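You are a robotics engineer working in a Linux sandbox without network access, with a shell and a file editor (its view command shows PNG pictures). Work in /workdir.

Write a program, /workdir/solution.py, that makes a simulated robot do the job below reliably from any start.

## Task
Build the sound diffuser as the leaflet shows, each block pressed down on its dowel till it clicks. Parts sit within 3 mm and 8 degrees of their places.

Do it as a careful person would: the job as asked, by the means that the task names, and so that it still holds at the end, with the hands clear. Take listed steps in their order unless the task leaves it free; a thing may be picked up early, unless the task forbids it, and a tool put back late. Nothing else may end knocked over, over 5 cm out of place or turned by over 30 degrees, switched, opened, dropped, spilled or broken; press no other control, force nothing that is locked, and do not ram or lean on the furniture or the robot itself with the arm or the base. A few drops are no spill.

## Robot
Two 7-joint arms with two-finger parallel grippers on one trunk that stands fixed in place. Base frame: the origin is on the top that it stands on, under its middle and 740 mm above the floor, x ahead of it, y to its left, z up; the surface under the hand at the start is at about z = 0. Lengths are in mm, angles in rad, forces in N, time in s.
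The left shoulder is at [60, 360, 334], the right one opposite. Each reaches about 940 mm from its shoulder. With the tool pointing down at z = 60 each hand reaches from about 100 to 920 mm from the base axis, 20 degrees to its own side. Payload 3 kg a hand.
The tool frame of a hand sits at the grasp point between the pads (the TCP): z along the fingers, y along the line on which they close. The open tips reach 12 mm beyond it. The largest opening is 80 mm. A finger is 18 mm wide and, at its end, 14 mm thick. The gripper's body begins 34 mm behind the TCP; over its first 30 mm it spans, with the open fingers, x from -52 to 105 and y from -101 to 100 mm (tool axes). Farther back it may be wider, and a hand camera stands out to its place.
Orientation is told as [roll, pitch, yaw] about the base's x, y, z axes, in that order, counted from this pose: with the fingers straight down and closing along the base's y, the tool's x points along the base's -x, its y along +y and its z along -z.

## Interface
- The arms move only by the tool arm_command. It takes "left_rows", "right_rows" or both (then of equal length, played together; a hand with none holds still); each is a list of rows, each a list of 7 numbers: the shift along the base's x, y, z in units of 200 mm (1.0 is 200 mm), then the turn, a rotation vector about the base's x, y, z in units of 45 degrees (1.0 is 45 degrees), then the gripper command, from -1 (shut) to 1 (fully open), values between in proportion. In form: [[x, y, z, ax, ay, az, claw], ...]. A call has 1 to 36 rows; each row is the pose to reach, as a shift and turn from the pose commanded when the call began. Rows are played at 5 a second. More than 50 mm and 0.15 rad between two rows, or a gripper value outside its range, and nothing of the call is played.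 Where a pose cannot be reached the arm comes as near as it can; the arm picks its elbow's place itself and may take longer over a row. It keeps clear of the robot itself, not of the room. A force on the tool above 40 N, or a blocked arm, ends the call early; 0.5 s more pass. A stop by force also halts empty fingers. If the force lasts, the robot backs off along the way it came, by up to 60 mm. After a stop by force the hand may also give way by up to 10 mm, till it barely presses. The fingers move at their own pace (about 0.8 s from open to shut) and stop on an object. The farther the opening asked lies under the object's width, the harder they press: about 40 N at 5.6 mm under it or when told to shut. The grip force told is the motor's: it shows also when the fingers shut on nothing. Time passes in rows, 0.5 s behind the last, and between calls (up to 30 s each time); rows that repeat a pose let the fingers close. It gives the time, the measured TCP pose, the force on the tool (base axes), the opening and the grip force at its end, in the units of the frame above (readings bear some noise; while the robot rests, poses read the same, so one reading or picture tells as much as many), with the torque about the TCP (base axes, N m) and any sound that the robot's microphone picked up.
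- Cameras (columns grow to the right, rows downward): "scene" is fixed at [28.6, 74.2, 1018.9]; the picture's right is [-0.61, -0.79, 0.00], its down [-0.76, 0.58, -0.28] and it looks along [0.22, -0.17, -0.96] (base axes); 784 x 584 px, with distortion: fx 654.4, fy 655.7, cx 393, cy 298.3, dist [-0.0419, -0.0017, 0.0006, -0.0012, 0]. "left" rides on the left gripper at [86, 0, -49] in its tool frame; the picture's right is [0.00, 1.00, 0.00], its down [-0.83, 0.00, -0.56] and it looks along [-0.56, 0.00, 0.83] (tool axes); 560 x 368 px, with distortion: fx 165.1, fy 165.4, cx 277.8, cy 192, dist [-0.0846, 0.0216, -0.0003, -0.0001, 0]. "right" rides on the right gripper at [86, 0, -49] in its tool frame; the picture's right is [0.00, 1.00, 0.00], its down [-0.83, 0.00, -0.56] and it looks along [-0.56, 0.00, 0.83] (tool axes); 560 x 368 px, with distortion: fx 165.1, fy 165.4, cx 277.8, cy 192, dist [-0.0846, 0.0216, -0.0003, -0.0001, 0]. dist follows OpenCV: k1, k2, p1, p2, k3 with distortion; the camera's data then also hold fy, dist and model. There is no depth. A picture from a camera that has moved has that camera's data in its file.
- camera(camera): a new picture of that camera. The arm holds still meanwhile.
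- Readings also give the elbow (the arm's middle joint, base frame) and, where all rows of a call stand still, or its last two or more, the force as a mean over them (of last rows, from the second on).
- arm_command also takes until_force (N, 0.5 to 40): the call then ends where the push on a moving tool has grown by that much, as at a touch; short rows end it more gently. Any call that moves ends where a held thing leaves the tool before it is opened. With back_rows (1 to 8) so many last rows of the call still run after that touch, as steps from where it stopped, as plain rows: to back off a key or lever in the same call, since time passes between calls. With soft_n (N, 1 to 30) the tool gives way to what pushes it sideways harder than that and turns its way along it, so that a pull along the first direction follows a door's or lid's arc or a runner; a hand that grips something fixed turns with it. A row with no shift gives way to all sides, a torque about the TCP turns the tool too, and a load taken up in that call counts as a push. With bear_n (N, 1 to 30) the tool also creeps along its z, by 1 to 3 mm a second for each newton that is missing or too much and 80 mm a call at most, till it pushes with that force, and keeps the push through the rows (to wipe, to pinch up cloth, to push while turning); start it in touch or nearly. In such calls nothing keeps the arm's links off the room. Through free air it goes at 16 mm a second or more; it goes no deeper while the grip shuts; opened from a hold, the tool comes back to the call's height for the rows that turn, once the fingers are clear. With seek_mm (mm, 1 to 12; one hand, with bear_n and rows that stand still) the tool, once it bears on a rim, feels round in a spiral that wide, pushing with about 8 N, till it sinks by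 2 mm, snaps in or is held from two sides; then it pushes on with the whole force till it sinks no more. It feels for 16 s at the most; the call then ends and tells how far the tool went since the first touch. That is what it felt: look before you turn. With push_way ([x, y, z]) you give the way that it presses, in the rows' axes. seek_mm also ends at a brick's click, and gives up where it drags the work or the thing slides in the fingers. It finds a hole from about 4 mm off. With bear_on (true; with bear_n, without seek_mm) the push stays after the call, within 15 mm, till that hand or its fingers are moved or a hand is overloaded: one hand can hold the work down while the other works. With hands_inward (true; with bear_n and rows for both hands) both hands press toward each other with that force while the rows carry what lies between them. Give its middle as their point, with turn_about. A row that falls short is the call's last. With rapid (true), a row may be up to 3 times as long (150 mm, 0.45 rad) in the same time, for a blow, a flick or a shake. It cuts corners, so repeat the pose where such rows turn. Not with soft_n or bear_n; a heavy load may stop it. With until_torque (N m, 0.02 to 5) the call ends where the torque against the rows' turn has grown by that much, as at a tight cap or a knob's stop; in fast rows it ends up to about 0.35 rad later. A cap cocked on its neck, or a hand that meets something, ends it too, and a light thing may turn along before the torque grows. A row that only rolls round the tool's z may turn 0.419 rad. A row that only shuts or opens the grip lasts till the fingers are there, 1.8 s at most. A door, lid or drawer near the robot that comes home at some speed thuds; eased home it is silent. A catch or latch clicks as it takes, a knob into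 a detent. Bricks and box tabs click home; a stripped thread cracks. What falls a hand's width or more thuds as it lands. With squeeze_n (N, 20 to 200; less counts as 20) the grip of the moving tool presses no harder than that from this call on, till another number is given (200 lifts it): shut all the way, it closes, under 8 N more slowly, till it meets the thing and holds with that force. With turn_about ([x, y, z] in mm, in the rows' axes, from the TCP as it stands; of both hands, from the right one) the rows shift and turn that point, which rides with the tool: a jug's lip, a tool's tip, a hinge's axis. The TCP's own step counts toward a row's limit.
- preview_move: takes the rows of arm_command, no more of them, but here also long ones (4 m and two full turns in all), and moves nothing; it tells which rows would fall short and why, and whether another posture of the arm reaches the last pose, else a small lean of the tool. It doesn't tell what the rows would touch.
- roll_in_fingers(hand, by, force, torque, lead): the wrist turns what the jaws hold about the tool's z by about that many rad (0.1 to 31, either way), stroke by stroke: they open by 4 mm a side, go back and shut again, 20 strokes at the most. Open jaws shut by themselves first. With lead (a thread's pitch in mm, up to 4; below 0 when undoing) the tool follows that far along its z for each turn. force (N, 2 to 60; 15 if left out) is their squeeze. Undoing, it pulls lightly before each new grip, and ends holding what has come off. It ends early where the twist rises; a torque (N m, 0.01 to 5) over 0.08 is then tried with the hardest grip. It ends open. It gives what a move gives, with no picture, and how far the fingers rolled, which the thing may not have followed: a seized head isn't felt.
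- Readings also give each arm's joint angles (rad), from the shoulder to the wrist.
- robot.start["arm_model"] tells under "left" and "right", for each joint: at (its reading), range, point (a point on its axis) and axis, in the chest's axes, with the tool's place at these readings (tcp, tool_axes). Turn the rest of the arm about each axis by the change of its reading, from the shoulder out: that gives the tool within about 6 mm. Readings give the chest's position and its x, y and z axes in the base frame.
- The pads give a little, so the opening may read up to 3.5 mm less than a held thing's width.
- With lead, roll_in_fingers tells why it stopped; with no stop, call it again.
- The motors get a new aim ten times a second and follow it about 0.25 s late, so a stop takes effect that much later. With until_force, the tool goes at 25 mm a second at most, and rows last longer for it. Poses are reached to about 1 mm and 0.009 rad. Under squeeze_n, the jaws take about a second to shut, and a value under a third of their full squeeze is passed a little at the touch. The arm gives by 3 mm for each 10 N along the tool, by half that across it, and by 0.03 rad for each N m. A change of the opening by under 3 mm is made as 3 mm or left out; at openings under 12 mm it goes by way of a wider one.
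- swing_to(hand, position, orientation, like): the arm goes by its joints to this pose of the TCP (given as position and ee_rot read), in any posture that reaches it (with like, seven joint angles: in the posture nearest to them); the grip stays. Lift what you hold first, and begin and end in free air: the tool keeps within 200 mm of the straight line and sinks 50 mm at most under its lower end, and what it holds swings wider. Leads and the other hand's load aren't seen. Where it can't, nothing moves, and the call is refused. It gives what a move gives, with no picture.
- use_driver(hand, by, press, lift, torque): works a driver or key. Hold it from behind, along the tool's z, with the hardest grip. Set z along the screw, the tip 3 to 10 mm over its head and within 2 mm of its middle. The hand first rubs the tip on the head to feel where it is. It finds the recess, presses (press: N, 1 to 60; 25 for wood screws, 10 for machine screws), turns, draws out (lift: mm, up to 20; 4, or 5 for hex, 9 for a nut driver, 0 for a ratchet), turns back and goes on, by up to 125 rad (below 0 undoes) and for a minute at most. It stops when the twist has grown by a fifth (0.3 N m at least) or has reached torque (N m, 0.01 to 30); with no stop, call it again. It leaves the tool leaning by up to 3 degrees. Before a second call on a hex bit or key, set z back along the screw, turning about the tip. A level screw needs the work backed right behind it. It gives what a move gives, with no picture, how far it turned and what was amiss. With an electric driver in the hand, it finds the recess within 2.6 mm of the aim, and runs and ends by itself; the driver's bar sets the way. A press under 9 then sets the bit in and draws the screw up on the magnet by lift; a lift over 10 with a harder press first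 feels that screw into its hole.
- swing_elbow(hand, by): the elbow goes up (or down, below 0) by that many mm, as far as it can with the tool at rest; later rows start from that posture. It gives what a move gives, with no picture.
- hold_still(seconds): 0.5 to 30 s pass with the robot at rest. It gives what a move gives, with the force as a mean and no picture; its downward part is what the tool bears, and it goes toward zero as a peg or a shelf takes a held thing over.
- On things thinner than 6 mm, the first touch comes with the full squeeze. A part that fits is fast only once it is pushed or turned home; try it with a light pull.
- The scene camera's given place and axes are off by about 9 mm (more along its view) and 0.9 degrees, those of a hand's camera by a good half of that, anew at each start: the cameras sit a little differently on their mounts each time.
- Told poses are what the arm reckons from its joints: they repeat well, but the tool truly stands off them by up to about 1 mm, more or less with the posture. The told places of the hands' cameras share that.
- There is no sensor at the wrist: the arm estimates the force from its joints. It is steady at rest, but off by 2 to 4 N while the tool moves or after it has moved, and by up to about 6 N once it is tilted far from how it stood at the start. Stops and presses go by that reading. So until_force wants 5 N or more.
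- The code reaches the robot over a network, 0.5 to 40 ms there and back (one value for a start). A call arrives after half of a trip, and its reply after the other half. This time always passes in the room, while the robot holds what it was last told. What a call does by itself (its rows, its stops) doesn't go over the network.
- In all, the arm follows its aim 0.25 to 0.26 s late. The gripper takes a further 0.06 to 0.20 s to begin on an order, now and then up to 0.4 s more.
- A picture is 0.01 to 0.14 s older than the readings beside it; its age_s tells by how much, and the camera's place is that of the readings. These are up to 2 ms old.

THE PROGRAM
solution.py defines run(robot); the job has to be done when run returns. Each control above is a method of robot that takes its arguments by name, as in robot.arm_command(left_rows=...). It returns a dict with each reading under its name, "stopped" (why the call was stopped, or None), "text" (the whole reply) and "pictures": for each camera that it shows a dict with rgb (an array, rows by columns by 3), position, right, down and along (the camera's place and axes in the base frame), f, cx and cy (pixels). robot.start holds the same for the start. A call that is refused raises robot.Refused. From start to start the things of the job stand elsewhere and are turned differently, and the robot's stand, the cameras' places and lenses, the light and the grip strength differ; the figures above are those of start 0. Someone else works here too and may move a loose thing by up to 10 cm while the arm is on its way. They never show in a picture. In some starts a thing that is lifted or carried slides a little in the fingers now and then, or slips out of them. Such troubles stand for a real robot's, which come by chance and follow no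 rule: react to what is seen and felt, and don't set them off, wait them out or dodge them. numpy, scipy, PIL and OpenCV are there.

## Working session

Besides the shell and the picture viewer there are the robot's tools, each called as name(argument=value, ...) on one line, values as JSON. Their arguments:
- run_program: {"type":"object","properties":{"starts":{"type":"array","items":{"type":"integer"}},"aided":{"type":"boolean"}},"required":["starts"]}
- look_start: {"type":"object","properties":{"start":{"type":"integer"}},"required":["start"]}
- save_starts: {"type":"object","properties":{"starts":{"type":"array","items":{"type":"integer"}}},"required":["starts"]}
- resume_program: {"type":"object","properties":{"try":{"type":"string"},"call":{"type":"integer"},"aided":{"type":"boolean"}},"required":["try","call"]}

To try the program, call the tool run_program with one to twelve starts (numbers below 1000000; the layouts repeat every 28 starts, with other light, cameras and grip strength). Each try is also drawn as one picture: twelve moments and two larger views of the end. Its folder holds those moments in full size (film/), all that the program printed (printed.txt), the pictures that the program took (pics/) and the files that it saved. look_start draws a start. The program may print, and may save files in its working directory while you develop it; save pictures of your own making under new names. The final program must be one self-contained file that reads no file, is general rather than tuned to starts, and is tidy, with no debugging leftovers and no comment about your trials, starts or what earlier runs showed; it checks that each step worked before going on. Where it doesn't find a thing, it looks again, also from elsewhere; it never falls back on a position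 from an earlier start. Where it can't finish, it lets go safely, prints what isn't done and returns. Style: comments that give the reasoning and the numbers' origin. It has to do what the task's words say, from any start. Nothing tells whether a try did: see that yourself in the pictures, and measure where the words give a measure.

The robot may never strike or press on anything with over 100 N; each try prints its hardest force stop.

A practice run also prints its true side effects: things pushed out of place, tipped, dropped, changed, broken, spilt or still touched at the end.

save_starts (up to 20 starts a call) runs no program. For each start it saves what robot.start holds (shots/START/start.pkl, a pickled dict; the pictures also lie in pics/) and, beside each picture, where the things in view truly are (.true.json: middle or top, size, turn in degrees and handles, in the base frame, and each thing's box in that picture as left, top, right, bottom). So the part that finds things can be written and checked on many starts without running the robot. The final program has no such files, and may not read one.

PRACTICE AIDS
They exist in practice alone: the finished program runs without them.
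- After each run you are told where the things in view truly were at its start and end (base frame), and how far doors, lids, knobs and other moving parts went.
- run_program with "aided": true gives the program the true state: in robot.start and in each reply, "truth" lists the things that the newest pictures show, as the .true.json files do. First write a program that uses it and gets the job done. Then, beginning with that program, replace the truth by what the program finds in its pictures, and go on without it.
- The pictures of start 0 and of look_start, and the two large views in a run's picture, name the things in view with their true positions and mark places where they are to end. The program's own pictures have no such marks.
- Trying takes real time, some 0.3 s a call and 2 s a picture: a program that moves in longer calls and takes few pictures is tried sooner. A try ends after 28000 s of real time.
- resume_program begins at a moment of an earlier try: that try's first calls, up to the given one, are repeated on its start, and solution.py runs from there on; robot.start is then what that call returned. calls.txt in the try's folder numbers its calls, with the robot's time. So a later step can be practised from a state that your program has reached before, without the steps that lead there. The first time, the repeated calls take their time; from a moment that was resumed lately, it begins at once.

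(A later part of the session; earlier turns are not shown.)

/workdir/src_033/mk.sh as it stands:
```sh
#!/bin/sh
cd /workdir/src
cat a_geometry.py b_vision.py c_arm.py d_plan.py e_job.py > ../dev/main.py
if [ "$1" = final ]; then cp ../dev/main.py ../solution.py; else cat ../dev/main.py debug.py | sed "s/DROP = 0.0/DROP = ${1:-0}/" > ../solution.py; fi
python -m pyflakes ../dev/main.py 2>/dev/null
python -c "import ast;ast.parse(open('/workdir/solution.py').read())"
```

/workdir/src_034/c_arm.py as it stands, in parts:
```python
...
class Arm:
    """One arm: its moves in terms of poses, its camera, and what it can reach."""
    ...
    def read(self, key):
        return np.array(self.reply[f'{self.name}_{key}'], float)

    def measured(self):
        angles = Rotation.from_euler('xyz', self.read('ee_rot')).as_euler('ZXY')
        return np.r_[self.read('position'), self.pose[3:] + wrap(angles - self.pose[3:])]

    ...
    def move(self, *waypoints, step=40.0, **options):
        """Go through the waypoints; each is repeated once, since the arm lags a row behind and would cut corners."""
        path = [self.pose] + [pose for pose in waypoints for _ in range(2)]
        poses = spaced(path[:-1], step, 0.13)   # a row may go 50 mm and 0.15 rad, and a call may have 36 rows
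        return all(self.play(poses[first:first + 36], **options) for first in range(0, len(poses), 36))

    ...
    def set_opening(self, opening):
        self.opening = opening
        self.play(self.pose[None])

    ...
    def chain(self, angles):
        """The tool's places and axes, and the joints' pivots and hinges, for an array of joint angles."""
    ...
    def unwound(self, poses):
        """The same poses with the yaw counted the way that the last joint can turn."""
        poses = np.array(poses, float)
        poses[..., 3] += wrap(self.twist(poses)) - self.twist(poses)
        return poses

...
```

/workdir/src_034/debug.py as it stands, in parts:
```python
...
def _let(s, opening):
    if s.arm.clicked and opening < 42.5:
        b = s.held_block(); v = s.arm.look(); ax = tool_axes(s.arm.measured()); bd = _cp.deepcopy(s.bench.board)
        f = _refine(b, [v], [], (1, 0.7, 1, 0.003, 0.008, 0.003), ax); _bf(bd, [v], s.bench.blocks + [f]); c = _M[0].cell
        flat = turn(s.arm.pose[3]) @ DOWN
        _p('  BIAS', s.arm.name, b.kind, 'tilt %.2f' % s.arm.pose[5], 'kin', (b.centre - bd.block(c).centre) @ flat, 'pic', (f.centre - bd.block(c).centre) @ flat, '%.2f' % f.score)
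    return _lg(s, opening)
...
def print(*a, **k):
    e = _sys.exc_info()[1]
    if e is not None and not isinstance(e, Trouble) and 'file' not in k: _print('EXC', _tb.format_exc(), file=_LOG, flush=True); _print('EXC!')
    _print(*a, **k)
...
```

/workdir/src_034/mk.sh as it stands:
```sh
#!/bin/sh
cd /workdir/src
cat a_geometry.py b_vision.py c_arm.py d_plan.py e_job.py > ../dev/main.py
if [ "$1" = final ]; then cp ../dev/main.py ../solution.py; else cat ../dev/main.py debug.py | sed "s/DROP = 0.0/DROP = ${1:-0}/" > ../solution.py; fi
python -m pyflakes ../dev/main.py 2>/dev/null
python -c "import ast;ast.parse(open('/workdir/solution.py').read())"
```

```bash
cd /workdir && awk 'NR>1{printf "%s %s d=%.1f %s\n",$1,$2,$2-p,$4} {p=$2}' runs/034_start89/calls.txt | sed -n '82,142p;218,298p;322,384p;404,444p' | paste - - - -; ls runs/034_start89/film; ls runs/034_start89/pics | wc -l
```

```text
83 161.7 d=0.0 camera	84 165.6 d=3.9 preview_move	85 172.7 d=7.1 arm_command	86 175.3 d=2.6 swing_to
87 179.5 d=4.2 swing_to	88 179.5 d=0.0 preview_move	89 184.6 d=5.1 arm_command	90 186.3 d=1.7 swing_to
91 186.4 d=0.1 preview_move	92 190.1 d=3.7 arm_command	93 190.1 d=0.0 camera	94 190.9 d=0.8 arm_command
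95 195.4 d=4.5 arm_command	96 195.4 d=0.0 camera	97 196.2 d=0.8 arm_command	98 197.7 d=1.5 arm_command
99 197.7 d=0.0 camera	100 199.4 d=1.7 arm_command	101 202.9 d=3.5 arm_command	102 202.9 d=0.0 camera
103 203.9 d=1.0 arm_command	104 208.4 d=4.5 arm_command	105 208.4 d=0.0 camera	106 210.1 d=1.7 arm_command
107 212.5 d=2.4 arm_command	108 213.8 d=1.3 arm_command	109 215.1 d=1.3 arm_command	110 216.3 d=1.2 arm_command
111 218.0 d=1.7 arm_command	112 219.1 d=1.1 arm_command	113 219.1 d=0.0 camera	114 226.7 d=7.6 swing_to
115 226.7 d=0.0 preview_move	116 226.8 d=0.1 preview_move	117 229.2 d=2.4 arm_command	118 230.6 d=1.4 swing_to
119 230.7 d=0.1 preview_move	120 234.8 d=4.1 arm_command	121 234.8 d=0.0 camera	122 235.6 d=0.8 arm_command
123 240.1 d=4.5 arm_command	124 240.1 d=0.0 camera	125 240.9 d=0.8 arm_command	126 242.4 d=1.5 arm_command
127 242.4 d=0.0 camera	128 244.1 d=1.7 arm_command	129 247.0 d=2.9 arm_command	130 247.0 d=0.0 camera
131 248.2 d=1.2 arm_command	132 252.5 d=4.3 arm_command	133 252.5 d=0.0 camera	134 253.7 d=1.2 arm_command
135 256.1 d=2.4 arm_command	136 257.4 d=1.3 arm_command	137 259.0 d=1.6 arm_command	138 260.7 d=1.7 arm_command
139 261.8 d=1.1 arm_command	140 261.8 d=0.0 camera	141 267.7 d=5.9 preview_move	142 275.4 d=7.7 arm_command
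143 279.3 d=3.9 swing_to	219 422.0 d=2.9 arm_command	220 422.0 d=0.0 camera	221 447.3 d=25.3 preview_move
222 452.8 d=5.5 arm_command	223 456.5 d=3.7 swing_to	224 460.0 d=3.5 swing_to	225 460.1 d=0.1 preview_move
226 464.5 d=4.4 arm_command	227 466.3 d=1.8 swing_to	228 466.3 d=0.0 preview_move	229 470.8 d=4.5 arm_command
230 470.9 d=0.1 camera	231 471.7 d=0.8 arm_command	232 475.6 d=3.9 arm_command	233 475.6 d=0.0 camera
234 476.4 d=0.8 arm_command	235 478.1 d=1.7 arm_command	236 478.1 d=0.0 camera	237 479.8 d=1.7 arm_command
238 482.3 d=2.5 arm_command	239 487.0 d=4.7 arm_command	240 487.0 d=0.0 camera	241 487.9 d=0.9 arm_command
242 491.6 d=3.7 arm_command	243 492.7 d=1.1 arm_command	244 494.4 d=1.7 arm_command	245 495.5 d=1.1 arm_command
246 495.5 d=0.0 camera	247 501.9 d=6.4 preview_move	248 501.9 d=0.0 preview_move	249 504.3 d=2.4 arm_command
250 504.3 d=0.0 camera	251 505.1 d=0.8 arm_command	252 509.2 d=4.1 arm_command	253 509.2 d=0.0 camera
254 509.9 d=0.7 arm_command	255 511.9 d=2.0 arm_command	256 511.9 d=0.0 camera	257 513.1 d=1.2 arm_command
258 520.8 d=7.7 arm_command	259 521.7 d=0.9 arm_command	260 526.4 d=4.7 arm_command	261 526.4 d=0.0 camera
262 527.2 d=0.8 arm_command	263 530.9 d=3.7 arm_command	264 531.8 d=0.9 arm_command	265 533.5 d=1.7 arm_command
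266 534.8 d=1.3 arm_command	267 534.8 d=0.0 camera	268 541.5 d=6.7 swing_to	269 541.6 d=0.1 preview_move
270 541.7 d=0.1 preview_move	271 546.8 d=5.1 arm_command	272 546.8 d=0.0 camera	273 547.6 d=0.8 arm_command
274 551.3 d=3.7 arm_command	275 551.3 d=0.0 camera	276 552.2 d=0.9 arm_command	277 553.9 d=1.7 arm_command
278 553.9 d=0.0 camera	279 555.4 d=1.5 arm_command	280 557.9 d=2.5 arm_command	281 557.9 d=0.0 camera
282 559.0 d=1.1 arm_command	283 562.9 d=3.9 arm_command	284 562.9 d=0.0 camera	285 564.0 d=1.1 arm_command
286 568.0 d=4.0 arm_command	287 569.3 d=1.3 arm_command	288 570.6 d=1.3 arm_command	289 572.2 d=1.6 arm_command
290 574.0 d=1.8 arm_command	291 574.9 d=0.9 arm_command	292 574.9 d=0.0 camera	293 580.1 d=5.2 preview_move
294 585.4 d=5.3 arm_command	295 589.4 d=4.0 swing_to	296 592.0 d=2.6 swing_to	297 592.1 d=0.1 preview_move
298 596.6 d=4.5 arm_command	299 598.4 d=1.8 swing_to	323 634.1 d=0.0 camera	324 637.2 d=3.1 preview_move
325 644.3 d=7.1 arm_command	326 648.2 d=3.9 swing_to	327 652.2 d=4.0 swing_to	328 652.2 d=0.0 preview_move
329 656.7 d=4.5 arm_command	330 658.5 d=1.8 swing_to	331 658.5 d=0.0 preview_move	332 661.4 d=2.9 arm_command
333 661.4 d=0.0 camera	334 662.2 d=0.8 arm_command	335 665.8 d=3.6 arm_command	336 665.8 d=0.0 camera
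337 666.6 d=0.8 arm_command	338 668.1 d=1.5 arm_command	339 668.1 d=0.0 camera	340 669.9 d=1.8 arm_command
341 674.0 d=4.1 arm_command	342 674.0 d=0.0 camera	343 675.2 d=1.2 arm_command	344 679.5 d=4.3 arm_command
345 679.5 d=0.0 camera	346 680.7 d=1.2 arm_command	347 682.5 d=1.8 arm_command	348 686.0 d=3.5 arm_command
349 687.3 d=1.3 arm_command	350 688.6 d=1.3 arm_command	351 690.3 d=1.7 arm_command	352 692.0 d=1.7 arm_command
353 692.9 d=0.9 arm_command	354 692.9 d=0.0 camera	355 695.5 d=2.6 preview_move	356 695.6 d=0.1 preview_move
357 699.1 d=3.5 arm_command	358 699.1 d=0.0 camera	359 699.9 d=0.8 arm_command	360 703.2 d=3.3 arm_command
361 703.2 d=0.0 camera	362 704.0 d=0.8 arm_command	363 705.5 d=1.5 arm_command	364 705.5 d=0.0 camera
365 706.5 d=1.0 arm_command	366 709.4 d=2.9 arm_command	367 709.4 d=0.0 camera	368 710.5 d=1.1 arm_command
369 714.4 d=3.9 arm_command	370 714.4 d=0.0 camera	371 715.6 d=1.2 arm_command	372 719.8 d=4.2 arm_command
373 721.1 d=1.3 arm_command	374 722.4 d=1.3 arm_command	375 724.0 d=1.6 arm_command	376 725.7 d=1.7 arm_command
377 726.7 d=1.0 arm_command	378 726.7 d=0.0 camera	379 730.2 d=3.5 preview_move	380 737.3 d=7.1 arm_command
381 740.4 d=3.1 swing_to	382 744.2 d=3.8 swing_to	383 744.2 d=0.0 preview_move	384 748.5 d=4.3 arm_command
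385 750.3 d=1.8 swing_to	405 781.6 d=1.4 preview_move	406 781.7 d=0.1 preview_move	407 786.0 d=4.3 arm_command
408 788.8 d=2.8 swing_to	409 788.9 d=0.1 preview_move	410 788.9 d=0.0 preview_move	411 794.2 d=5.3 preview_move
412 799.0 d=4.8 arm_command	413 802.6 d=3.6 swing_to	414 805.6 d=3.0 swing_to	415 805.7 d=0.1 preview_move
416 810.0 d=4.3 arm_command	417 811.7 d=1.7 swing_to	418 811.8 d=0.1 preview_move	419 816.2 d=4.4 arm_command
420 816.2 d=0.0 camera	421 817.1 d=0.9 arm_command	422 820.6 d=3.5 arm_command	423 820.6 d=0.0 camera
424 821.4 d=0.8 arm_command	425 823.1 d=1.7 arm_command	426 823.1 d=0.0 camera	427 824.9 d=1.8 arm_command
428 831.4 d=6.5 arm_command	429 836.1 d=4.7 arm_command	430 836.1 d=0.0 camera	431 836.9 d=0.8 arm_command
432 841.1 d=4.2 arm_command	433 842.0 d=0.9 arm_command	434 843.7 d=1.7 arm_command	435 844.6 d=0.9 arm_command
436 844.6 d=0.0 camera	437 846.3 d=1.7 preview_move	438 853.5 d=7.2 arm_command	439 857.5 d=4.0 swing_to
440 860.2 d=2.7 swing_to	441 860.3 d=0.1 preview_move	442 864.7 d=4.4 arm_command	443 866.5 d=1.8 swing_to
444 866.6 d=0.1 preview_move	445 870.7 d=4.1 arm_command		
00_0s.png
01_41s.png
02_72s.png
03_143s.png
04_208s.png
05_299s.png
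06_375s.png
07_559s.png
08_772s.png
09_1008s.png
10_1119s.png
11_1274s.png
316
```

```bash
cd /workdir && mkdir -p probe && cat src/a_geometry.py src/b_vision.py src/c_arm.py > probe/base.py && cat > probe/p89.py <<'EOF'


def run(robot):
    np.set_printoptions(precision=2, suppress=True, linewidth=200)
    arm = Arm(robot, 'right')
    arm.pose = arm.unwound(arm.measured()); arm.opening = 0
    def show(tag):
        q = arm.read('joint angles'); piv = arm.chain(q[None])[2][0]
        print(tag, arm.measured(), 'q', q, 'elbow', arm.read('elbow'), 'wrist', piv[4], arm.reply['stopped'])
    show('start')
    def go(tag, *ps, **k):
        ps = [arm.unwound(np.r_[p[:3], np.radians([p[3], 0, p[4]])]) for p in ps]
        arm.move(*ps, **k); show(tag)
    go('238', (233, 105, 165, 175, 15), (127, 160, 165, 210, 15))
    go('239', (127, 160, 60, 210, 15), step=5, until_force=10)
    go('242', (127, 160, 25, 210, 15), step=2.5, until_force=10)
    arm.set_opening(54); show('open')
    go('245', (127, 160, 147, 210, 15))
    go('249', (143, 169, 148, 210, -30))
    go('252', (143, 169, 90, 210, -30), step=5, until_force=10)
    go('258', (143, 169, 180, 210, -30), (91, 131, 180, 30, 60))
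    go('260', (91, 131, 100, 30, 60), step=5, until_force=10)
    go('266', (91, 131, 155, 30, 60))
    go('271', (79, 125, 146, 119, 0))
    go('274', (77, 125, 90, 119, 0), step=5, until_force=10)
    go('280', (77, 125, 177, 119, 0), (211, -24, 177, 90, 0))
EOF
cat probe/base.py probe/p89.py > solution.py; python -m pyflakes solution.py | head
```

```text
python3.13: No module named pyflakes
```

resume_program(try="034_start89", call=237)

```text
start 89: the program ran to its end; ended at 511 s after 13 calls; force stops 0; side effects: none; picture: runs/035_start89/film.png
truly, at the start (base frame, mm): diffuser backboard middle [262.0, -62.0, 17.0], turned -90.0 degrees; pale wooden block middle [215.0, 194.0, 17.0], turned 75.0 degrees; pale wooden block middle [210.0, -250.0, 17.0], turned -87.0 degrees; pale wooden block middle [210.0, -325.0, 17.0], turned -88.0 degrees; honey wooden block middle [210.0, -400.0, 29.0], turned -89.0 degrees; honey wooden block middle [235.0, 104.0, 23.0], turned -6.0 degrees; honey wooden block middle [285.0, -250.0, 29.0], turned -86.0 degrees; honey wooden block middle [291.0, 270.0, 29.0], turned -92.0 degrees; honey wooden block middle [291.0, 195.0, 29.0], turned -92.0 degrees; red wooden block middle [285.0, -325.0, 42.0], turned -86.0 degrees; red wooden block middle [291.0, 120.0, 42.0], turned -94.0 degrees; red wooden block middle [285.0, -400.0, 42.0], turned -89.0 degrees; red wooden block middle [360.0, -250.0, 42.0], turned -88.0 degrees; dark wooden block middle [366.0, 270.0, 54.0], turned -94.0 degrees; dark wooden block middle [360.0, -325.0, 54.0], turned -87.0 degrees; dark wooden block middle [366.0, 195.0, 54.0], turned -90.0 degrees
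truly, at the end (base frame, mm): diffuser backboard middle [261.0, -62.0, 17.0], turned -90.0 degrees; pale wooden block middle [210.0, -63.0, 33.0], turned 90.0 degrees; pale wooden block middle [289.0, -140.0, 33.0], turned -90.0 degrees; pale wooden block middle [249.0, 16.0, 33.0], turned 90.0 degrees; pale wooden block middle [327.0, -62.0, 33.0], turned 0.0 degrees; honey wooden block middle [128.0, 161.0, 19.0], turned 30.0 degrees; honey wooden block middle [285.0, -250.0, 29.0], turned -86.0 degrees; honey wooden block middle [291.0, 270.0, 29.0], turned -92.0 degrees; honey wooden block middle [291.0, 195.0, 29.0], turned -92.0 degrees; red wooden block middle [462.0, 148.0, 38.0], turned 60.0 degrees; red wooden block middle [291.0, 120.0, 42.0], turned -94.0 degrees; red wooden block middle [360.0, -250.0, 42.0], turned -88.0 degrees; dark wooden block middle [366.0, 270.0, 54.0], turned -94.0 degrees; dark wooden block middle [360.0, -325.0, 54.0], turned -87.0 degrees; dark wooden block middle [366.0, 195.0, 54.0], turned -90.0 degrees; dark wooden block middle [366.0, 120.0, 54.0], turned -93.0 degrees
start [233.1  104.    35.9    3.06  -0.     0.26] q [ 0.76  0.5   0.42  2.32 -1.09  0.5  -0.93] elbow [ 195.  -184.9  574.9] wrist [225.11  33.68 249.35] None
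238 [126.6  159.7  165.3    3.66   0.     0.26] q [ 0.69  0.22  0.77  2.37 -0.73  0.56 -1.62] elbow [ 122.  -234.9  629. ] wrist [119.4   54.73 363.73] None
239 [126.8  160.3   59.8    3.67   0.     0.26] q [ 0.86  0.51  0.54  2.29 -1.15  0.48 -1.29] elbow [ 169.2 -169.1  574.9] wrist [143.    72.18 265.87] None
242 [126.4  159.6   31.9    3.67   0.     0.26] q [ 0.9   0.58  0.49  2.25 -1.24  0.47 -1.22] elbow [ 175.1 -152.   557.9] wrist [147.17  76.62 240.06] stopped in row 14 (right hand): the force on the tool changed by as much as was asked; the commanded pose now lies on the row's line, as far along as the tool got
open [126.4  159.5   31.8    3.67   0.     0.26] q [ 0.9   0.58  0.49  2.25 -1.24  0.47 -1.22] elbow [ 175.1 -152.   557.9] wrist [147.17  76.62 240.06] None
245 [126.3  159.1  146.4    3.67   0.     0.26] q [ 0.71  0.28  0.73  2.37 -0.81  0.54 -1.56] elbow [ 133.9 -223.9  621. ] wrist [125.33  56.76 346.42] None
249 [142.4  168.6  148.     3.67  -0.    -0.52] q [ 0.43  0.67  0.96  1.98 -0.17  1.12 -2.2 ] elbow [ 244.9 -201.8  552.1] wrist [228.63 136.83 353.5 ] None
252 [142.5  168.6   90.2    3.67  -0.    -0.52] q [ 0.49  0.78  0.87  1.98 -0.24  1.03 -2.19] elbow [ 259.1 -182.   523.2] wrist [229.32 136.79 295.41] None
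258 [105.1  142.1  179.6    1.43   0.     0.6 ] q [ 0.94  0.49  0.59  1.87 -0.19  1.47  0.2 ] elbow [ 146.  -165.   581.1] wrist [129.98 183.37 399.6 ] None
260 [105.2  142.1  179.5    1.43   0.01   0.6 ] q [ 0.94  0.49  0.59  1.87 -0.19  1.47  0.2 ] elbow [ 146.  -165.   581.1] wrist [129.98 183.37 399.6 ] None
266 [105.2  142.1  179.6    1.43   0.01   0.59] q [ 0.94  0.49  0.59  1.87 -0.19  1.47  0.2 ] elbow [ 146.  -165.   581.1] wrist [129.98 183.37 399.6 ] None
271 [ 79.5  123.8  146.     2.08  -0.     0.01] q [ 0.77  0.19  0.74  2.44 -0.24  0.57 -0.37] elbow [ 106.1 -238.2  633. ] wrist [ 90.22  37.67 353.41] None
274 [ 77.5  124.7   90.4    2.08  -0.     0.01] q [ 0.87  0.35  0.61  2.43 -0.46  0.47 -0.21] elbow [ 135.1 -198.1  608.1] wrist [101.84  41.08 297.5 ] None
280 [212.1  -24.8  177.7    1.57   0.    -0.01] q [ 0.61 -0.3   0.59  2.81  0.3   0.6  -0.64] elbow [  12.  -338.1  655.9] wrist [160.11 -96.43 384.2 ] None
```

```bash
cd /workdir && cat > solution.py <<'EOF'
def run(robot):
    print(robot.start['text'][:1500])
EOF
```

```text
(no output)
```

resume_program(try="034_start89", call=258)

```text
start 89: the program ran to its end; ended at 521 s after 0 calls; force stops 0; side effects: df block05 is still touched; picture: runs/036_start89/film.png
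truly, at the start (base frame, mm): diffuser backboard middle [262.0, -62.0, 17.0], turned -90.0 degrees; pale wooden block middle [215.0, 194.0, 17.0], turned 75.0 degrees; pale wooden block middle [210.0, -250.0, 17.0], turned -87.0 degrees; pale wooden block middle [210.0, -325.0, 17.0], turned -88.0 degrees; honey wooden block middle [210.0, -400.0, 29.0], turned -89.0 degrees; honey wooden block middle [235.0, 104.0, 23.0], turned -6.0 degrees; honey wooden block middle [285.0, -250.0, 29.0], turned -86.0 degrees; honey wooden block middle [291.0, 270.0, 29.0], turned -92.0 degrees; honey wooden block middle [291.0, 195.0, 29.0], turned -92.0 degrees; red wooden block middle [285.0, -325.0, 42.0], turned -86.0 degrees; red wooden block middle [291.0, 120.0, 42.0], turned -94.0 degrees; red wooden block middle [285.0, -400.0, 42.0], turned -89.0 degrees; red wooden block middle [360.0, -250.0, 42.0], turned -88.0 degrees; dark wooden block middle [366.0, 270.0, 54.0], turned -94.0 degrees; dark wooden block middle [360.0, -325.0, 54.0], turned -87.0 degrees; dark wooden block middle [366.0, 195.0, 54.0], turned -90.0 degrees
truly, at the end (base frame, mm): diffuser backboard middle [261.0, -62.0, 17.0], turned -90.0 degrees; pale wooden block middle [210.0, -63.0, 33.0], turned 90.0 degrees; pale wooden block middle [289.0, -140.0, 33.0], turned -90.0 degrees; pale wooden block middle [249.0, 16.0, 33.0], turned 90.0 degrees; pale wooden block middle [327.0, -62.0, 33.0], turned 0.0 degrees; honey wooden block middle [210.0, -400.0, 29.0], turned -89.0 degrees; honey wooden block middle [151.0, 124.0, 159.0], turned 30.0 degrees; honey wooden block middle [285.0, -250.0, 29.0], turned -86.0 degrees; honey wooden block middle [291.0, 270.0, 29.0], turned -92.0 degrees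; honey wooden block middle [291.0, 195.0, 29.0], turned -92.0 degrees; red wooden block middle [462.0, 148.0, 38.0], turned 60.0 degrees; red wooden block middle [291.0, 120.0, 42.0], turned -94.0 degrees; red wooden block middle [285.0, -400.0, 42.0], turned -89.0 degrees; red wooden block middle [360.0, -250.0, 42.0], turned -88.0 degrees; dark wooden block middle [366.0, 270.0, 54.0], turned -94.0 degrees; dark wooden block middle [360.0, -325.0, 54.0], turned -87.0 degrees
time: 520.8
left_position: [27.4, 1018.2, 367.3]
left_ee_rot: [-0.222, 0.014, 1.606]
left_contact_force: [-0.2, 1.5, -0.4]
left_ft_torque: [-0.21, -0.02, -0.17]
left_gripper_width: 79.9
left_grip_force: 0.1
left_joint angles: [-2.1, 0.384, 0.51, 1.518, 0.04, 1.3, -0.024]
left_elbow: [1.0, 540.1, 599.9]
right_position: [162.5, 130.4, 176.5]
right_ee_rot: [-0.012, 1.045, 0.519]
right_contact_force: [0.8, 0.8, -2.2]
right_ft_torque: [-0.07, 0.41, 0.19]
right_gripper_width: 37.3
right_grip_force: 40.9
right_joint angles: [0.785, 0.628, 0.415, 1.751, 0.363, 1.669, 0.583]
right_elbow: [211.1, -162.0, 545.1]
right joints allow a turn about the tool's z of: [1.571, -5.061]
chest position: [0.1, 0.1, 333.9]
chest axes: [[1.0, 0.0, 0.0], [0.0, 1.0, 0.0], [0.0, 0.0, 1.0]]
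```

resume_program(try="034_start89", call=271)

```text
start 89: the program ran to its end; ended at 547 s after 0 calls; force stops 0; side effects: none; picture: runs/037_start89/film.png
truly, at the start (base frame, mm): diffuser backboard middle [262.0, -62.0, 17.0], turned -90.0 degrees; pale wooden block middle [215.0, 194.0, 17.0], turned 75.0 degrees; pale wooden block middle [210.0, -250.0, 17.0], turned -87.0 degrees; pale wooden block middle [210.0, -325.0, 17.0], turned -88.0 degrees; honey wooden block middle [210.0, -400.0, 29.0], turned -89.0 degrees; honey wooden block middle [235.0, 104.0, 23.0], turned -6.0 degrees; honey wooden block middle [285.0, -250.0, 29.0], turned -86.0 degrees; honey wooden block middle [291.0, 270.0, 29.0], turned -92.0 degrees; honey wooden block middle [291.0, 195.0, 29.0], turned -92.0 degrees; red wooden block middle [285.0, -325.0, 42.0], turned -86.0 degrees; red wooden block middle [291.0, 120.0, 42.0], turned -94.0 degrees; red wooden block middle [285.0, -400.0, 42.0], turned -89.0 degrees; red wooden block middle [360.0, -250.0, 42.0], turned -88.0 degrees; dark wooden block middle [366.0, 270.0, 54.0], turned -94.0 degrees; dark wooden block middle [360.0, -325.0, 54.0], turned -87.0 degrees; dark wooden block middle [366.0, 195.0, 54.0], turned -90.0 degrees
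truly, at the end (base frame, mm): diffuser backboard middle [261.0, -62.0, 17.0], turned -90.0 degrees; pale wooden block middle [289.0, -140.0, 33.0], turned -90.0 degrees; pale wooden block middle [249.0, 16.0, 33.0], turned 90.0 degrees; pale wooden block middle [327.0, -62.0, 33.0], turned 0.0 degrees; honey wooden block middle [78.0, 122.0, 25.0], turned 30.0 degrees; honey wooden block middle [291.0, 270.0, 29.0], turned -92.0 degrees; honey wooden block middle [291.0, 195.0, 29.0], turned -92.0 degrees; red wooden block middle [462.0, 148.0, 38.0], turned 60.0 degrees; red wooden block middle [291.0, 120.0, 42.0], turned -94.0 degrees; red wooden block middle [360.0, -250.0, 42.0], turned -88.0 degrees; dark wooden block middle [366.0, 270.0, 54.0], turned -94.0 degrees; dark wooden block middle [366.0, 195.0, 54.0], turned -90.0 degrees; dark wooden block middle [366.0, 120.0, 54.0], turned -93.0 degrees; teal tray middle [291.0, 195.0, 6.0], turned -90.0 degrees; red patch plug middle [293.0, 357.0, 11.0], turned -90.0 degrees; red patch plug middle [293.0, 391.0, 11.0], turned -90.0 degrees
time: 546.8
left_position: [55.1, 1037.0, 358.5]
left_ee_rot: [-0.033, 0.012, 1.58]
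left_contact_force: [-1.3, 1.2, -0.4]
left_ft_torque: [-0.23, -0.25, 0.0]
left_gripper_width: 79.9
left_grip_force: 0.1
left_joint angles: [-1.625, 0.403, 0.047, 1.447, 0.016, 1.306, -0.007]
left_elbow: [53.0, 560.1, 591.9]
right_position: [78.7, 124.1, 147.8]
right_ee_rot: [-0.003, 0.0, 2.079]
right_contact_force: [-0.6, 0.6, -0.3]
right_ft_torque: [0.13, 0.04, 0.1]
right_gripper_width: 54.5
right_grip_force: 0.0
right_joint angles: [0.813, 0.173, 0.7, 2.45, -0.213, 0.567, -0.393]
right_elbow: [101.1, -239.0, 635.1]
right joints allow a turn about the tool's z of: [0.175, -3.84]
chest position: [0.1, 0.1, 333.9]
chest axes: [[1.0, 0.0, 0.0], [0.0, 1.0, 0.0], [0.0, 0.0, 1.0]]
```

```bash
cd /workdir && sed -i 's/^    if s.arm.clicked and opening < 42.5:/    if False:/' src/debug.py && ./src/mk.sh && tail -5 solution.py
```

```text
        for a in s.arms: a.facing = 0.0
    Builder.__init__ = _i2
    _lb = Builder.list_blocks
    def _lb2(s, v): s.bench.board.seated = set(RESUME); _lb(s, v)
    Builder.list_blocks = _lb2
```

run_program(starts=[89,84])

```text
start 89: the program ran to its end; ended at 1332 s after 755 calls; force stops 1, the hardest at 40 N; side effects: none; picture: runs/038_start89/film.png
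truly, at the start (base frame, mm): diffuser backboard middle [262.0, -62.0, 17.0], turned -90.0 degrees; pale wooden block middle [215.0, 194.0, 17.0], turned 75.0 degrees; pale wooden block middle [210.0, -250.0, 17.0], turned -87.0 degrees; pale wooden block middle [210.0, -325.0, 17.0], turned -88.0 degrees; honey wooden block middle [210.0, -400.0, 29.0], turned -89.0 degrees; honey wooden block middle [235.0, 104.0, 23.0], turned -6.0 degrees; honey wooden block middle [285.0, -250.0, 29.0], turned -86.0 degrees; honey wooden block middle [291.0, 270.0, 29.0], turned -92.0 degrees; honey wooden block middle [291.0, 195.0, 29.0], turned -92.0 degrees; red wooden block middle [285.0, -325.0, 42.0], turned -86.0 degrees; red wooden block middle [291.0, 120.0, 42.0], turned -94.0 degrees; red wooden block middle [285.0, -400.0, 42.0], turned -89.0 degrees; red wooden block middle [360.0, -250.0, 42.0], turned -88.0 degrees; dark wooden block middle [366.0, 270.0, 54.0], turned -94.0 degrees; dark wooden block middle [360.0, -325.0, 54.0], turned -87.0 degrees; dark wooden block middle [366.0, 195.0, 54.0], turned -90.0 degrees
truly, at the end (base frame, mm): diffuser backboard middle [259.0, -65.0, 17.0], turned -90.0 degrees; pale wooden block middle [208.0, -64.0, 33.0], turned 90.0 degrees; pale wooden block middle [286.0, -143.0, 33.0], turned -180.0 degrees; pale wooden block middle [247.0, 13.0, 33.0], turned 90.0 degrees; pale wooden block middle [325.0, -65.0, 33.0], turned -1.0 degrees; honey wooden block middle [208.0, -103.0, 45.0], turned 0.0 degrees; honey wooden block middle [208.0, -25.0, 45.0], turned 0.0 degrees; honey wooden block middle [325.0, -143.0, 45.0], turned -91.0 degrees; honey wooden block middle [325.0, 13.0, 45.0], turned 0.0 degrees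; honey wooden block middle [286.0, -65.0, 45.0], turned -90.0 degrees; red wooden block middle [325.0, -104.0, 58.0], turned 0.0 degrees; red wooden block middle [286.0, 13.0, 58.0], turned -91.0 degrees; red wooden block middle [247.0, -26.0, 58.0], turned -90.0 degrees; red wooden block middle [247.0, -143.0, 58.0], turned -90.0 degrees; dark wooden block middle [208.0, 14.0, 70.0], turned -90.0 degrees; dark wooden block middle [286.0, -104.0, 70.0], turned -90.0 degrees
the hand met something on its way down to a pale block; looking again
Done: every block has clicked onto its dowel.

start 84: the program ran to its end; ended at 1406 s after 791 calls; force stops 0; side effects: none; picture: runs/038_start84/film.png
truly, at the start (base frame, mm): diffuser backboard middle [256.0, -70.0, 17.0], turned -92.0 degrees; pale wooden block middle [137.0, 233.0, 13.0], turned 128.0 degrees; pale wooden block middle [210.0, -250.0, 17.0], turned -87.0 degrees; pale wooden block middle [212.0, 146.0, 17.0], turned -82.0 degrees; pale wooden block middle [210.0, -325.0, 17.0], turned -88.0 degrees; honey wooden block middle [210.0, -400.0, 29.0], turned -89.0 degrees; honey wooden block middle [130.0, 98.0, 19.0], turned -147.0 degrees; honey wooden block middle [285.0, -250.0, 29.0], turned -86.0 degrees; honey wooden block middle [285.0, 270.0, 29.0], turned -92.0 degrees; honey wooden block middle [285.0, 195.0, 29.0], turned -92.0 degrees; red wooden block middle [285.0, -325.0, 42.0], turned -86.0 degrees; red wooden block middle [285.0, 120.0, 42.0], turned -93.0 degrees; red wooden block middle [285.0, -400.0, 42.0], turned -89.0 degrees; red wooden block middle [360.0, -250.0, 42.0], turned -88.0 degrees; dark wooden block middle [360.0, 270.0, 54.0], turned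 -94.0 degrees; dark wooden block middle [360.0, -325.0, 54.0], turned -87.0 degrees
truly, at the end (base frame, mm): diffuser backboard middle [255.0, -71.0, 17.0], turned -93.0 degrees; pale wooden block middle [321.0, -74.0, 33.0], turned 88.0 degrees; pale wooden block middle [279.0, -150.0, 33.0], turned -93.0 degrees; pale wooden block middle [247.0, 7.0, 33.0], turned -2.0 degrees; pale wooden block middle [204.0, -69.0, 33.0], turned -93.0 degrees; honey wooden block middle [282.0, -73.0, 45.0], turned 88.0 degrees; honey wooden block middle [318.0, -152.0, 45.0], turned -93.0 degrees; honey wooden block middle [203.0, -108.0, 45.0], turned -93.0 degrees; honey wooden block middle [206.0, -30.0, 45.0], turned -93.0 degrees; honey wooden block middle [325.0, 4.0, 45.0], turned -3.0 degrees; red wooden block middle [245.0, -32.0, 58.0], turned -3.0 degrees; red wooden block middle [286.0, 5.0, 58.0], turned -92.0 degrees; red wooden block middle [240.0, -149.0, 58.0], turned -3.0 degrees; red wooden block middle [320.0, -113.0, 58.0], turned -92.0 degrees; dark wooden block middle [243.0, -71.0, 70.0], turned -93.0 degrees; dark wooden block middle [281.0, -112.0, 70.0], turned -93.0 degrees
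a red block is no longer where it was; looking again
a honey block is no longer where it was; looking again
Done: every block has clicked onto its dowel.
```

```bash
cd /workdir && cp src_034/solution_final.py solution.py && grep -n "MOVE\|TROUBLE\|leant\|PREVIEW" runs/038_start89/trace.txt | cut -c1-220; n=$(grep -n TROUBLE runs/038_start89/trace.txt | head -1 | cut -d: -f1); sed -n "$((n-16)),$((n+4))p" runs/038_start89/trace.txt | cut -c1-330
```

```text
45:MOVE left pale [ 210.67 -249.91   16.27] [ 210.67 -249.91   28.67   -3.08    0.      0.  ] 54.0 -> 9 [ 289.21 -139.78   44.9    -3.14    0.     -0.  ] cost 4.1 cpu 46
55:TROUBLE the hand met something on its way down to a pale block
103:MOVE right pale [117.54 189.67  13.7 ] [117.54 189.67  26.1    2.04  -0.    -0.  ] 54.0 -> 10 [249.64  16.03  44.9    1.57   0.    -0.  ] cost 4.4 cpu 66
141:MOVE right pale [215.29 193.92  17.1 ] [215.29 193.92  29.5    2.89   0.     0.  ] 54.0 -> 17 [211.08 -61.91  44.9    3.14   0.    -0.  ] cost 4.4 cpu 70
182:MOVE left red [ 286.09 -325.34   40.74] [ 286.1  -325.34   78.14   -3.08    0.     -0.  ] 54.0 -> None [464.   148.    74.9   -0.52   0.    -0.  ] cost 4.4 cpu 77
207:MOVE left pale [ 236.62 -266.17   16.58] [ 245.66 -265.74   28.95    0.03   -0.01    0.  ] 54.0 -> 9 [ 289.35 -148.47   44.9    -1.57    0.     -0.  ] cost 7.9 cpu 80
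242:MOVE left pale [ 211.04 -324.98   16.18] [ 211.79 -324.95   28.48   -3.1     0.     -0.26] 46.0 -> None [512.   232.75  24.8   -1.57   0.    -0.26] cost 10.8 cpu 85
268:MOVE left pale [512.13 232.78  12.71] [512.13 232.78  25.11  -1.58   0.     0.  ] 54.0 -> 2 [328.42 -61.63  44.9   -1.56   0.     0.  ] cost 4.8 cpu 86
313:MOVE right honey [235.08 104.04  23.74] [234.33 104.11  36.54   3.05  -0.     0.26] 54.0 -> None [127.35 136.38  31.8    2.62   0.     0.26] cost 3.2 cpu 135
337:MOVE right honey [128.5  136.31  18.76] [142.71 128.04  31.27   2.61   0.    -0.52] 54.0 -> None [102.84 118.26  41.45   0.52   0.     1.05] cost 8.6 cpu 142
362:MOVE right honey [ 95.32 114.28  24.25] [ 95.32 114.28  43.15   3.67   0.     0.  ] 54.0 -> 16 [211.28 -24.    63.9    3.14   0.    -0.  ] cost 2.3 cpu 147
404:MOVE left honey [ 285.9  -249.82   28.72] [ 285.9  -249.82   47.62   -3.06    0.      0.  ] 54.0 -> 4 [ 328.19 -140.24   63.9    -3.15    0.     -0.  ] cost 2.7 cpu 152
444:MOVE right honey [291.63 270.16  29.56] [282.63 270.34  54.46  -0.02   0.    -0.  ] 54.0 -> 0 [327.92   6.52  69.9    1.56   0.    -0.  ] cost 7.0 cpu 157
480:MOVE right honey [291.59 194.74  29.4 ] [290.84 194.77  54.2    3.1   -0.     0.26] 46.0 -> 7 [285.75 -64.99  69.8    3.14   0.     0.26] cost 10.4 cpu 160
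519:MOVE left red [ 286.1  -400.79   40.08] [ 286.1  -400.79   71.48   -3.13   -0.      0.  ] 54.0 -> None [464.   256.    68.9   -3.14   0.     0.  ] cost 3.2 cpu 165
545:   PREVIEW left [[329.9, -109.8, 359.4, -1.0, 0.01, 0.0], [202.49, -401.07, 148.92, -3.14, 0.0, -0.26], [202.49, -401.07, 47.23, -3.14, 0.0, -0.26], [202.49, -401.07, 178.8, -3.14, 0.0, -0.26], [207.64, -111.49, 178.
546:   PREVIEW left [[329.9, -109.8, 359.4, -1.0, 0.01, 0.0], [202.49, -401.07, 148.92, -3.14, 0.0, -0.26], [202.49, -401.07, 47.23, -3.14, 0.0, -0.26], [202.49, -401.07, 178.8, -3.14, 0.0, -0.26]] [ 0.61 -0.04  0.43  2.
552:MOVE right honey [ 210.74 -401.03   28.43] [ 203.79 -401.07   52.48    0.01   -0.      0.79] 54.0 -> None [554.95 196.    49.05   3.14   0.     0.79] cost 7.1 cpu 172
581:MOVE left honey [549.16 195.93  24.29] [549.16 195.93  43.19   0.01   0.    -0.  ] 54.0 -> 18 [ 207.71 -103.24   63.9    -1.58    0.      0.  ] cost 2.3 cpu 175
616:MOVE left red [291.27 119.76  41.79] [291.28 119.76  73.19  -0.07  -0.     0.  ] 54.0 -> 5 [287.75  12.69  88.9   -0.01   0.    -0.  ] cost 1.9 cpu 180
653:MOVE left red [463.47 147.92  36.71] [463.47 147.92  68.11  -0.52  -0.     0.  ] 54.0 -> 3 [ 325.73 -104.02   88.9    -1.58    0.     -0.  ] cost 1.9 cpu 184
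688:MOVE left red [464.62 256.05  37.36] [464.62 256.05  68.76   0.     0.    -0.  ] 54.0 -> 11 [248.19 -26.13  88.9   -0.01   0.     0.  ] cost 1.9 cpu 188
726:MOVE left red [ 360.65 -249.89   41.34] [ 360.65 -249.89   72.74   -1.5     0.     -0.  ] 54.0 -> 14 [ 247.75 -142.88   88.9    -1.58    0.      0.  ] cost 2.5 cpu 191
761:MOVE left dark [366.4  194.79  54.35] [366.4  194.79  98.25  -1.58  -0.    -0.  ] 54.0 -> 1 [326.46 -26.79 113.9   -1.58   0.    -0.  ] cost 1.3 cpu 197
797:MOVE left dark [366.32 269.58  54.67] [366.31 269.58  98.57  -1.65   0.    -0.  ] 54.0 -> 15 [209.11  13.34 113.9   -1.58   0.     0.  ] cost 1.4 cpu 203
833:MOVE left dark [366.1  120.24  54.39] [366.1  120.24  98.29  -1.61  -0.     0.  ] 54.0 -> 12 [247.46 -64.49 113.9   -1.58   0.    -0.  ] cost 1.4 cpu 208
871:MOVE left dark [ 360.79 -325.38   53.09] [ 360.79 -325.38   96.99   -1.5     0.     -0.  ] 54.0 -> 8 [ 286.41 -103.65  113.9    -1.58    0.      0.  ] cost 2.7 cpu 212
907:MOVE left dark [ 361.62 -401.31   52.23] [ 361.54 -400.56   96.03   -1.46    0.     -0.26] 54.0 -> 19 [ 209.02 -142.47  113.8    -3.15    0.     -0.26] cost 4.0 cpu 215
     85.0 l 16 [ 330. -110.  360.   -1.    0.    0.]  err [ 0.5  -0.3   0.6   0.17] F [-0.7  0.9 -1.2] w 79.9 q [ 0.45 -0.04  0.59  0.03  1.14]  
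   swing left [ 0.77 -0.04  0.28  2.04  0.    1.14  0.05] [ 0.74 -0.04  0.3   2.04  0.    1.13  0.04] None
     88.9 l 10 [306. -60. 191.   0.   0.   0.]  err [ 0.  -0.2 -0.2  0. ] F [-0.2  1.1  0.4] w 79.9 q [ 0.72  0.04  0.33 -0.01  0.68]  
   pic 13 look_from_any
STOCK [0, 0, 0, 0] 14 3s d(360,-325,52)0.75/2.8 d(366,269,54)0.66/2.5 d(361,-400,51)0.65/1.8 d(366,194,54)0.62/2.2 d(366,120,53)0.60/5.9 r(285,-325,40)0.81/3.0 r(291,120,40)0.79/8.5 r(360,-249,41)0.76/5.0 r(285,-400,39)0.64/1.1 h(291,195,29)0.81/4.9 h(291,270,29)0.77/3.3 h(210,-400,28)0.75/1.4 h(285,-249,29)0.73/4.2 h(235,104,21
   swing right [ 0.63 -0.4  -2.2   1.61  0.    1.3   0.  ] [ 0.58 -0.43 -2.13  1.61 -0.04  1.3   0.03] None
MOVE left pale [ 210.67 -249.91   16.27] [ 210.67 -249.91   28.67   -3.08    0.      0.  ] 54.0 -> 9 [ 289.21 -139.78   44.9    -3.14    0.     -0.  ] cost 4.1 cpu 46
    129.8 l 26 [ 210.67 -249.91  147.     -3.08    0.      0.  ]  err [-0.07 -0.39  0.4  -0.06] F [ 0.3  0.5 -0.5] w 54.1 q [ 0.72  0.59  0.66 -0.49  0.83]  
   pic 14 pick
  follow pale [ 210.19 -249.35   16.11] d [-0.48  0.56 -0.15] score 0.73 sure 5.9 
    130.6 l 1 [ 210.19 -249.35  147.2    -3.09    0.      0.  ]  err [0.01 0.05 0.2  0.2 ] F [-0.3 -0.8 -1. ] w 54.1 q [ 0.71  0.59  0.67 -0.48  0.82]  
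    135.1 l 20 [ 210.19 -249.35   50.61   -3.09    0.      0.  ] {'until_force': 10} err [-0.39  0.75  0.29 -0.2 ] F [0.9 0.1 1.6] w 54.1 q [ 0.79  0.76  0.55 -0.62  0.67]  
   pic 15 pick
  follow pale [ 210.61 -249.65   16.25] d [ 0.42 -0.29  0.14] score 0.26 sure 5.9 
    135.9 l 1 [ 210.61 -249.65   50.61   -3.08    0.      0.  ]  err [-0.41  0.35  0.19 -0.06] F [0.2 0.3 0.9] w 54.1 q [ 0.8   0.76  0.55 -0.61  0.67]  
    137.5 l 5 [ 210.61 -249.65   28.65   -3.08    0.      0.  ] {'until_force': 10} err [-0.31 -0.65 11.65 -0.18] F [ 0.5 -0.2  0.2] w 54.1 q [ 0.81  0.79  0.53 -0.63  0.66] row 5 (left): F 
TROUBLE the hand met something on its way down to a pale block
    139.0 l 5 [ 210.5  -249.56  205.     -3.08    0.     -0.  ]  err [ 0.8   0.56 -0.7  -0.16] F [-0.8  0.  -0.2] w 54.1 q [ 0.66  0.49  0.73 -0.41  0.92]  
    145.2 l 26 [397.23 330.   309.25   0.     0.     0.44]  err [-0.33  1.1  -0.15  0.16] F [-0.3 -0.8  0.8] w 79.9 q [-0.11 -0.34  0.16  0.07  1.48]  
   pic 16 look_from_any
    148.7 l 14 [ 330. -110.  360.   -1.    0.    0.]  err [-0.2  -0.5   0.2   0.06] F [-0.4  1.2  0.4] w 79.9 q [ 0.36 -0.05  0.68  0.03  1.14]  
```

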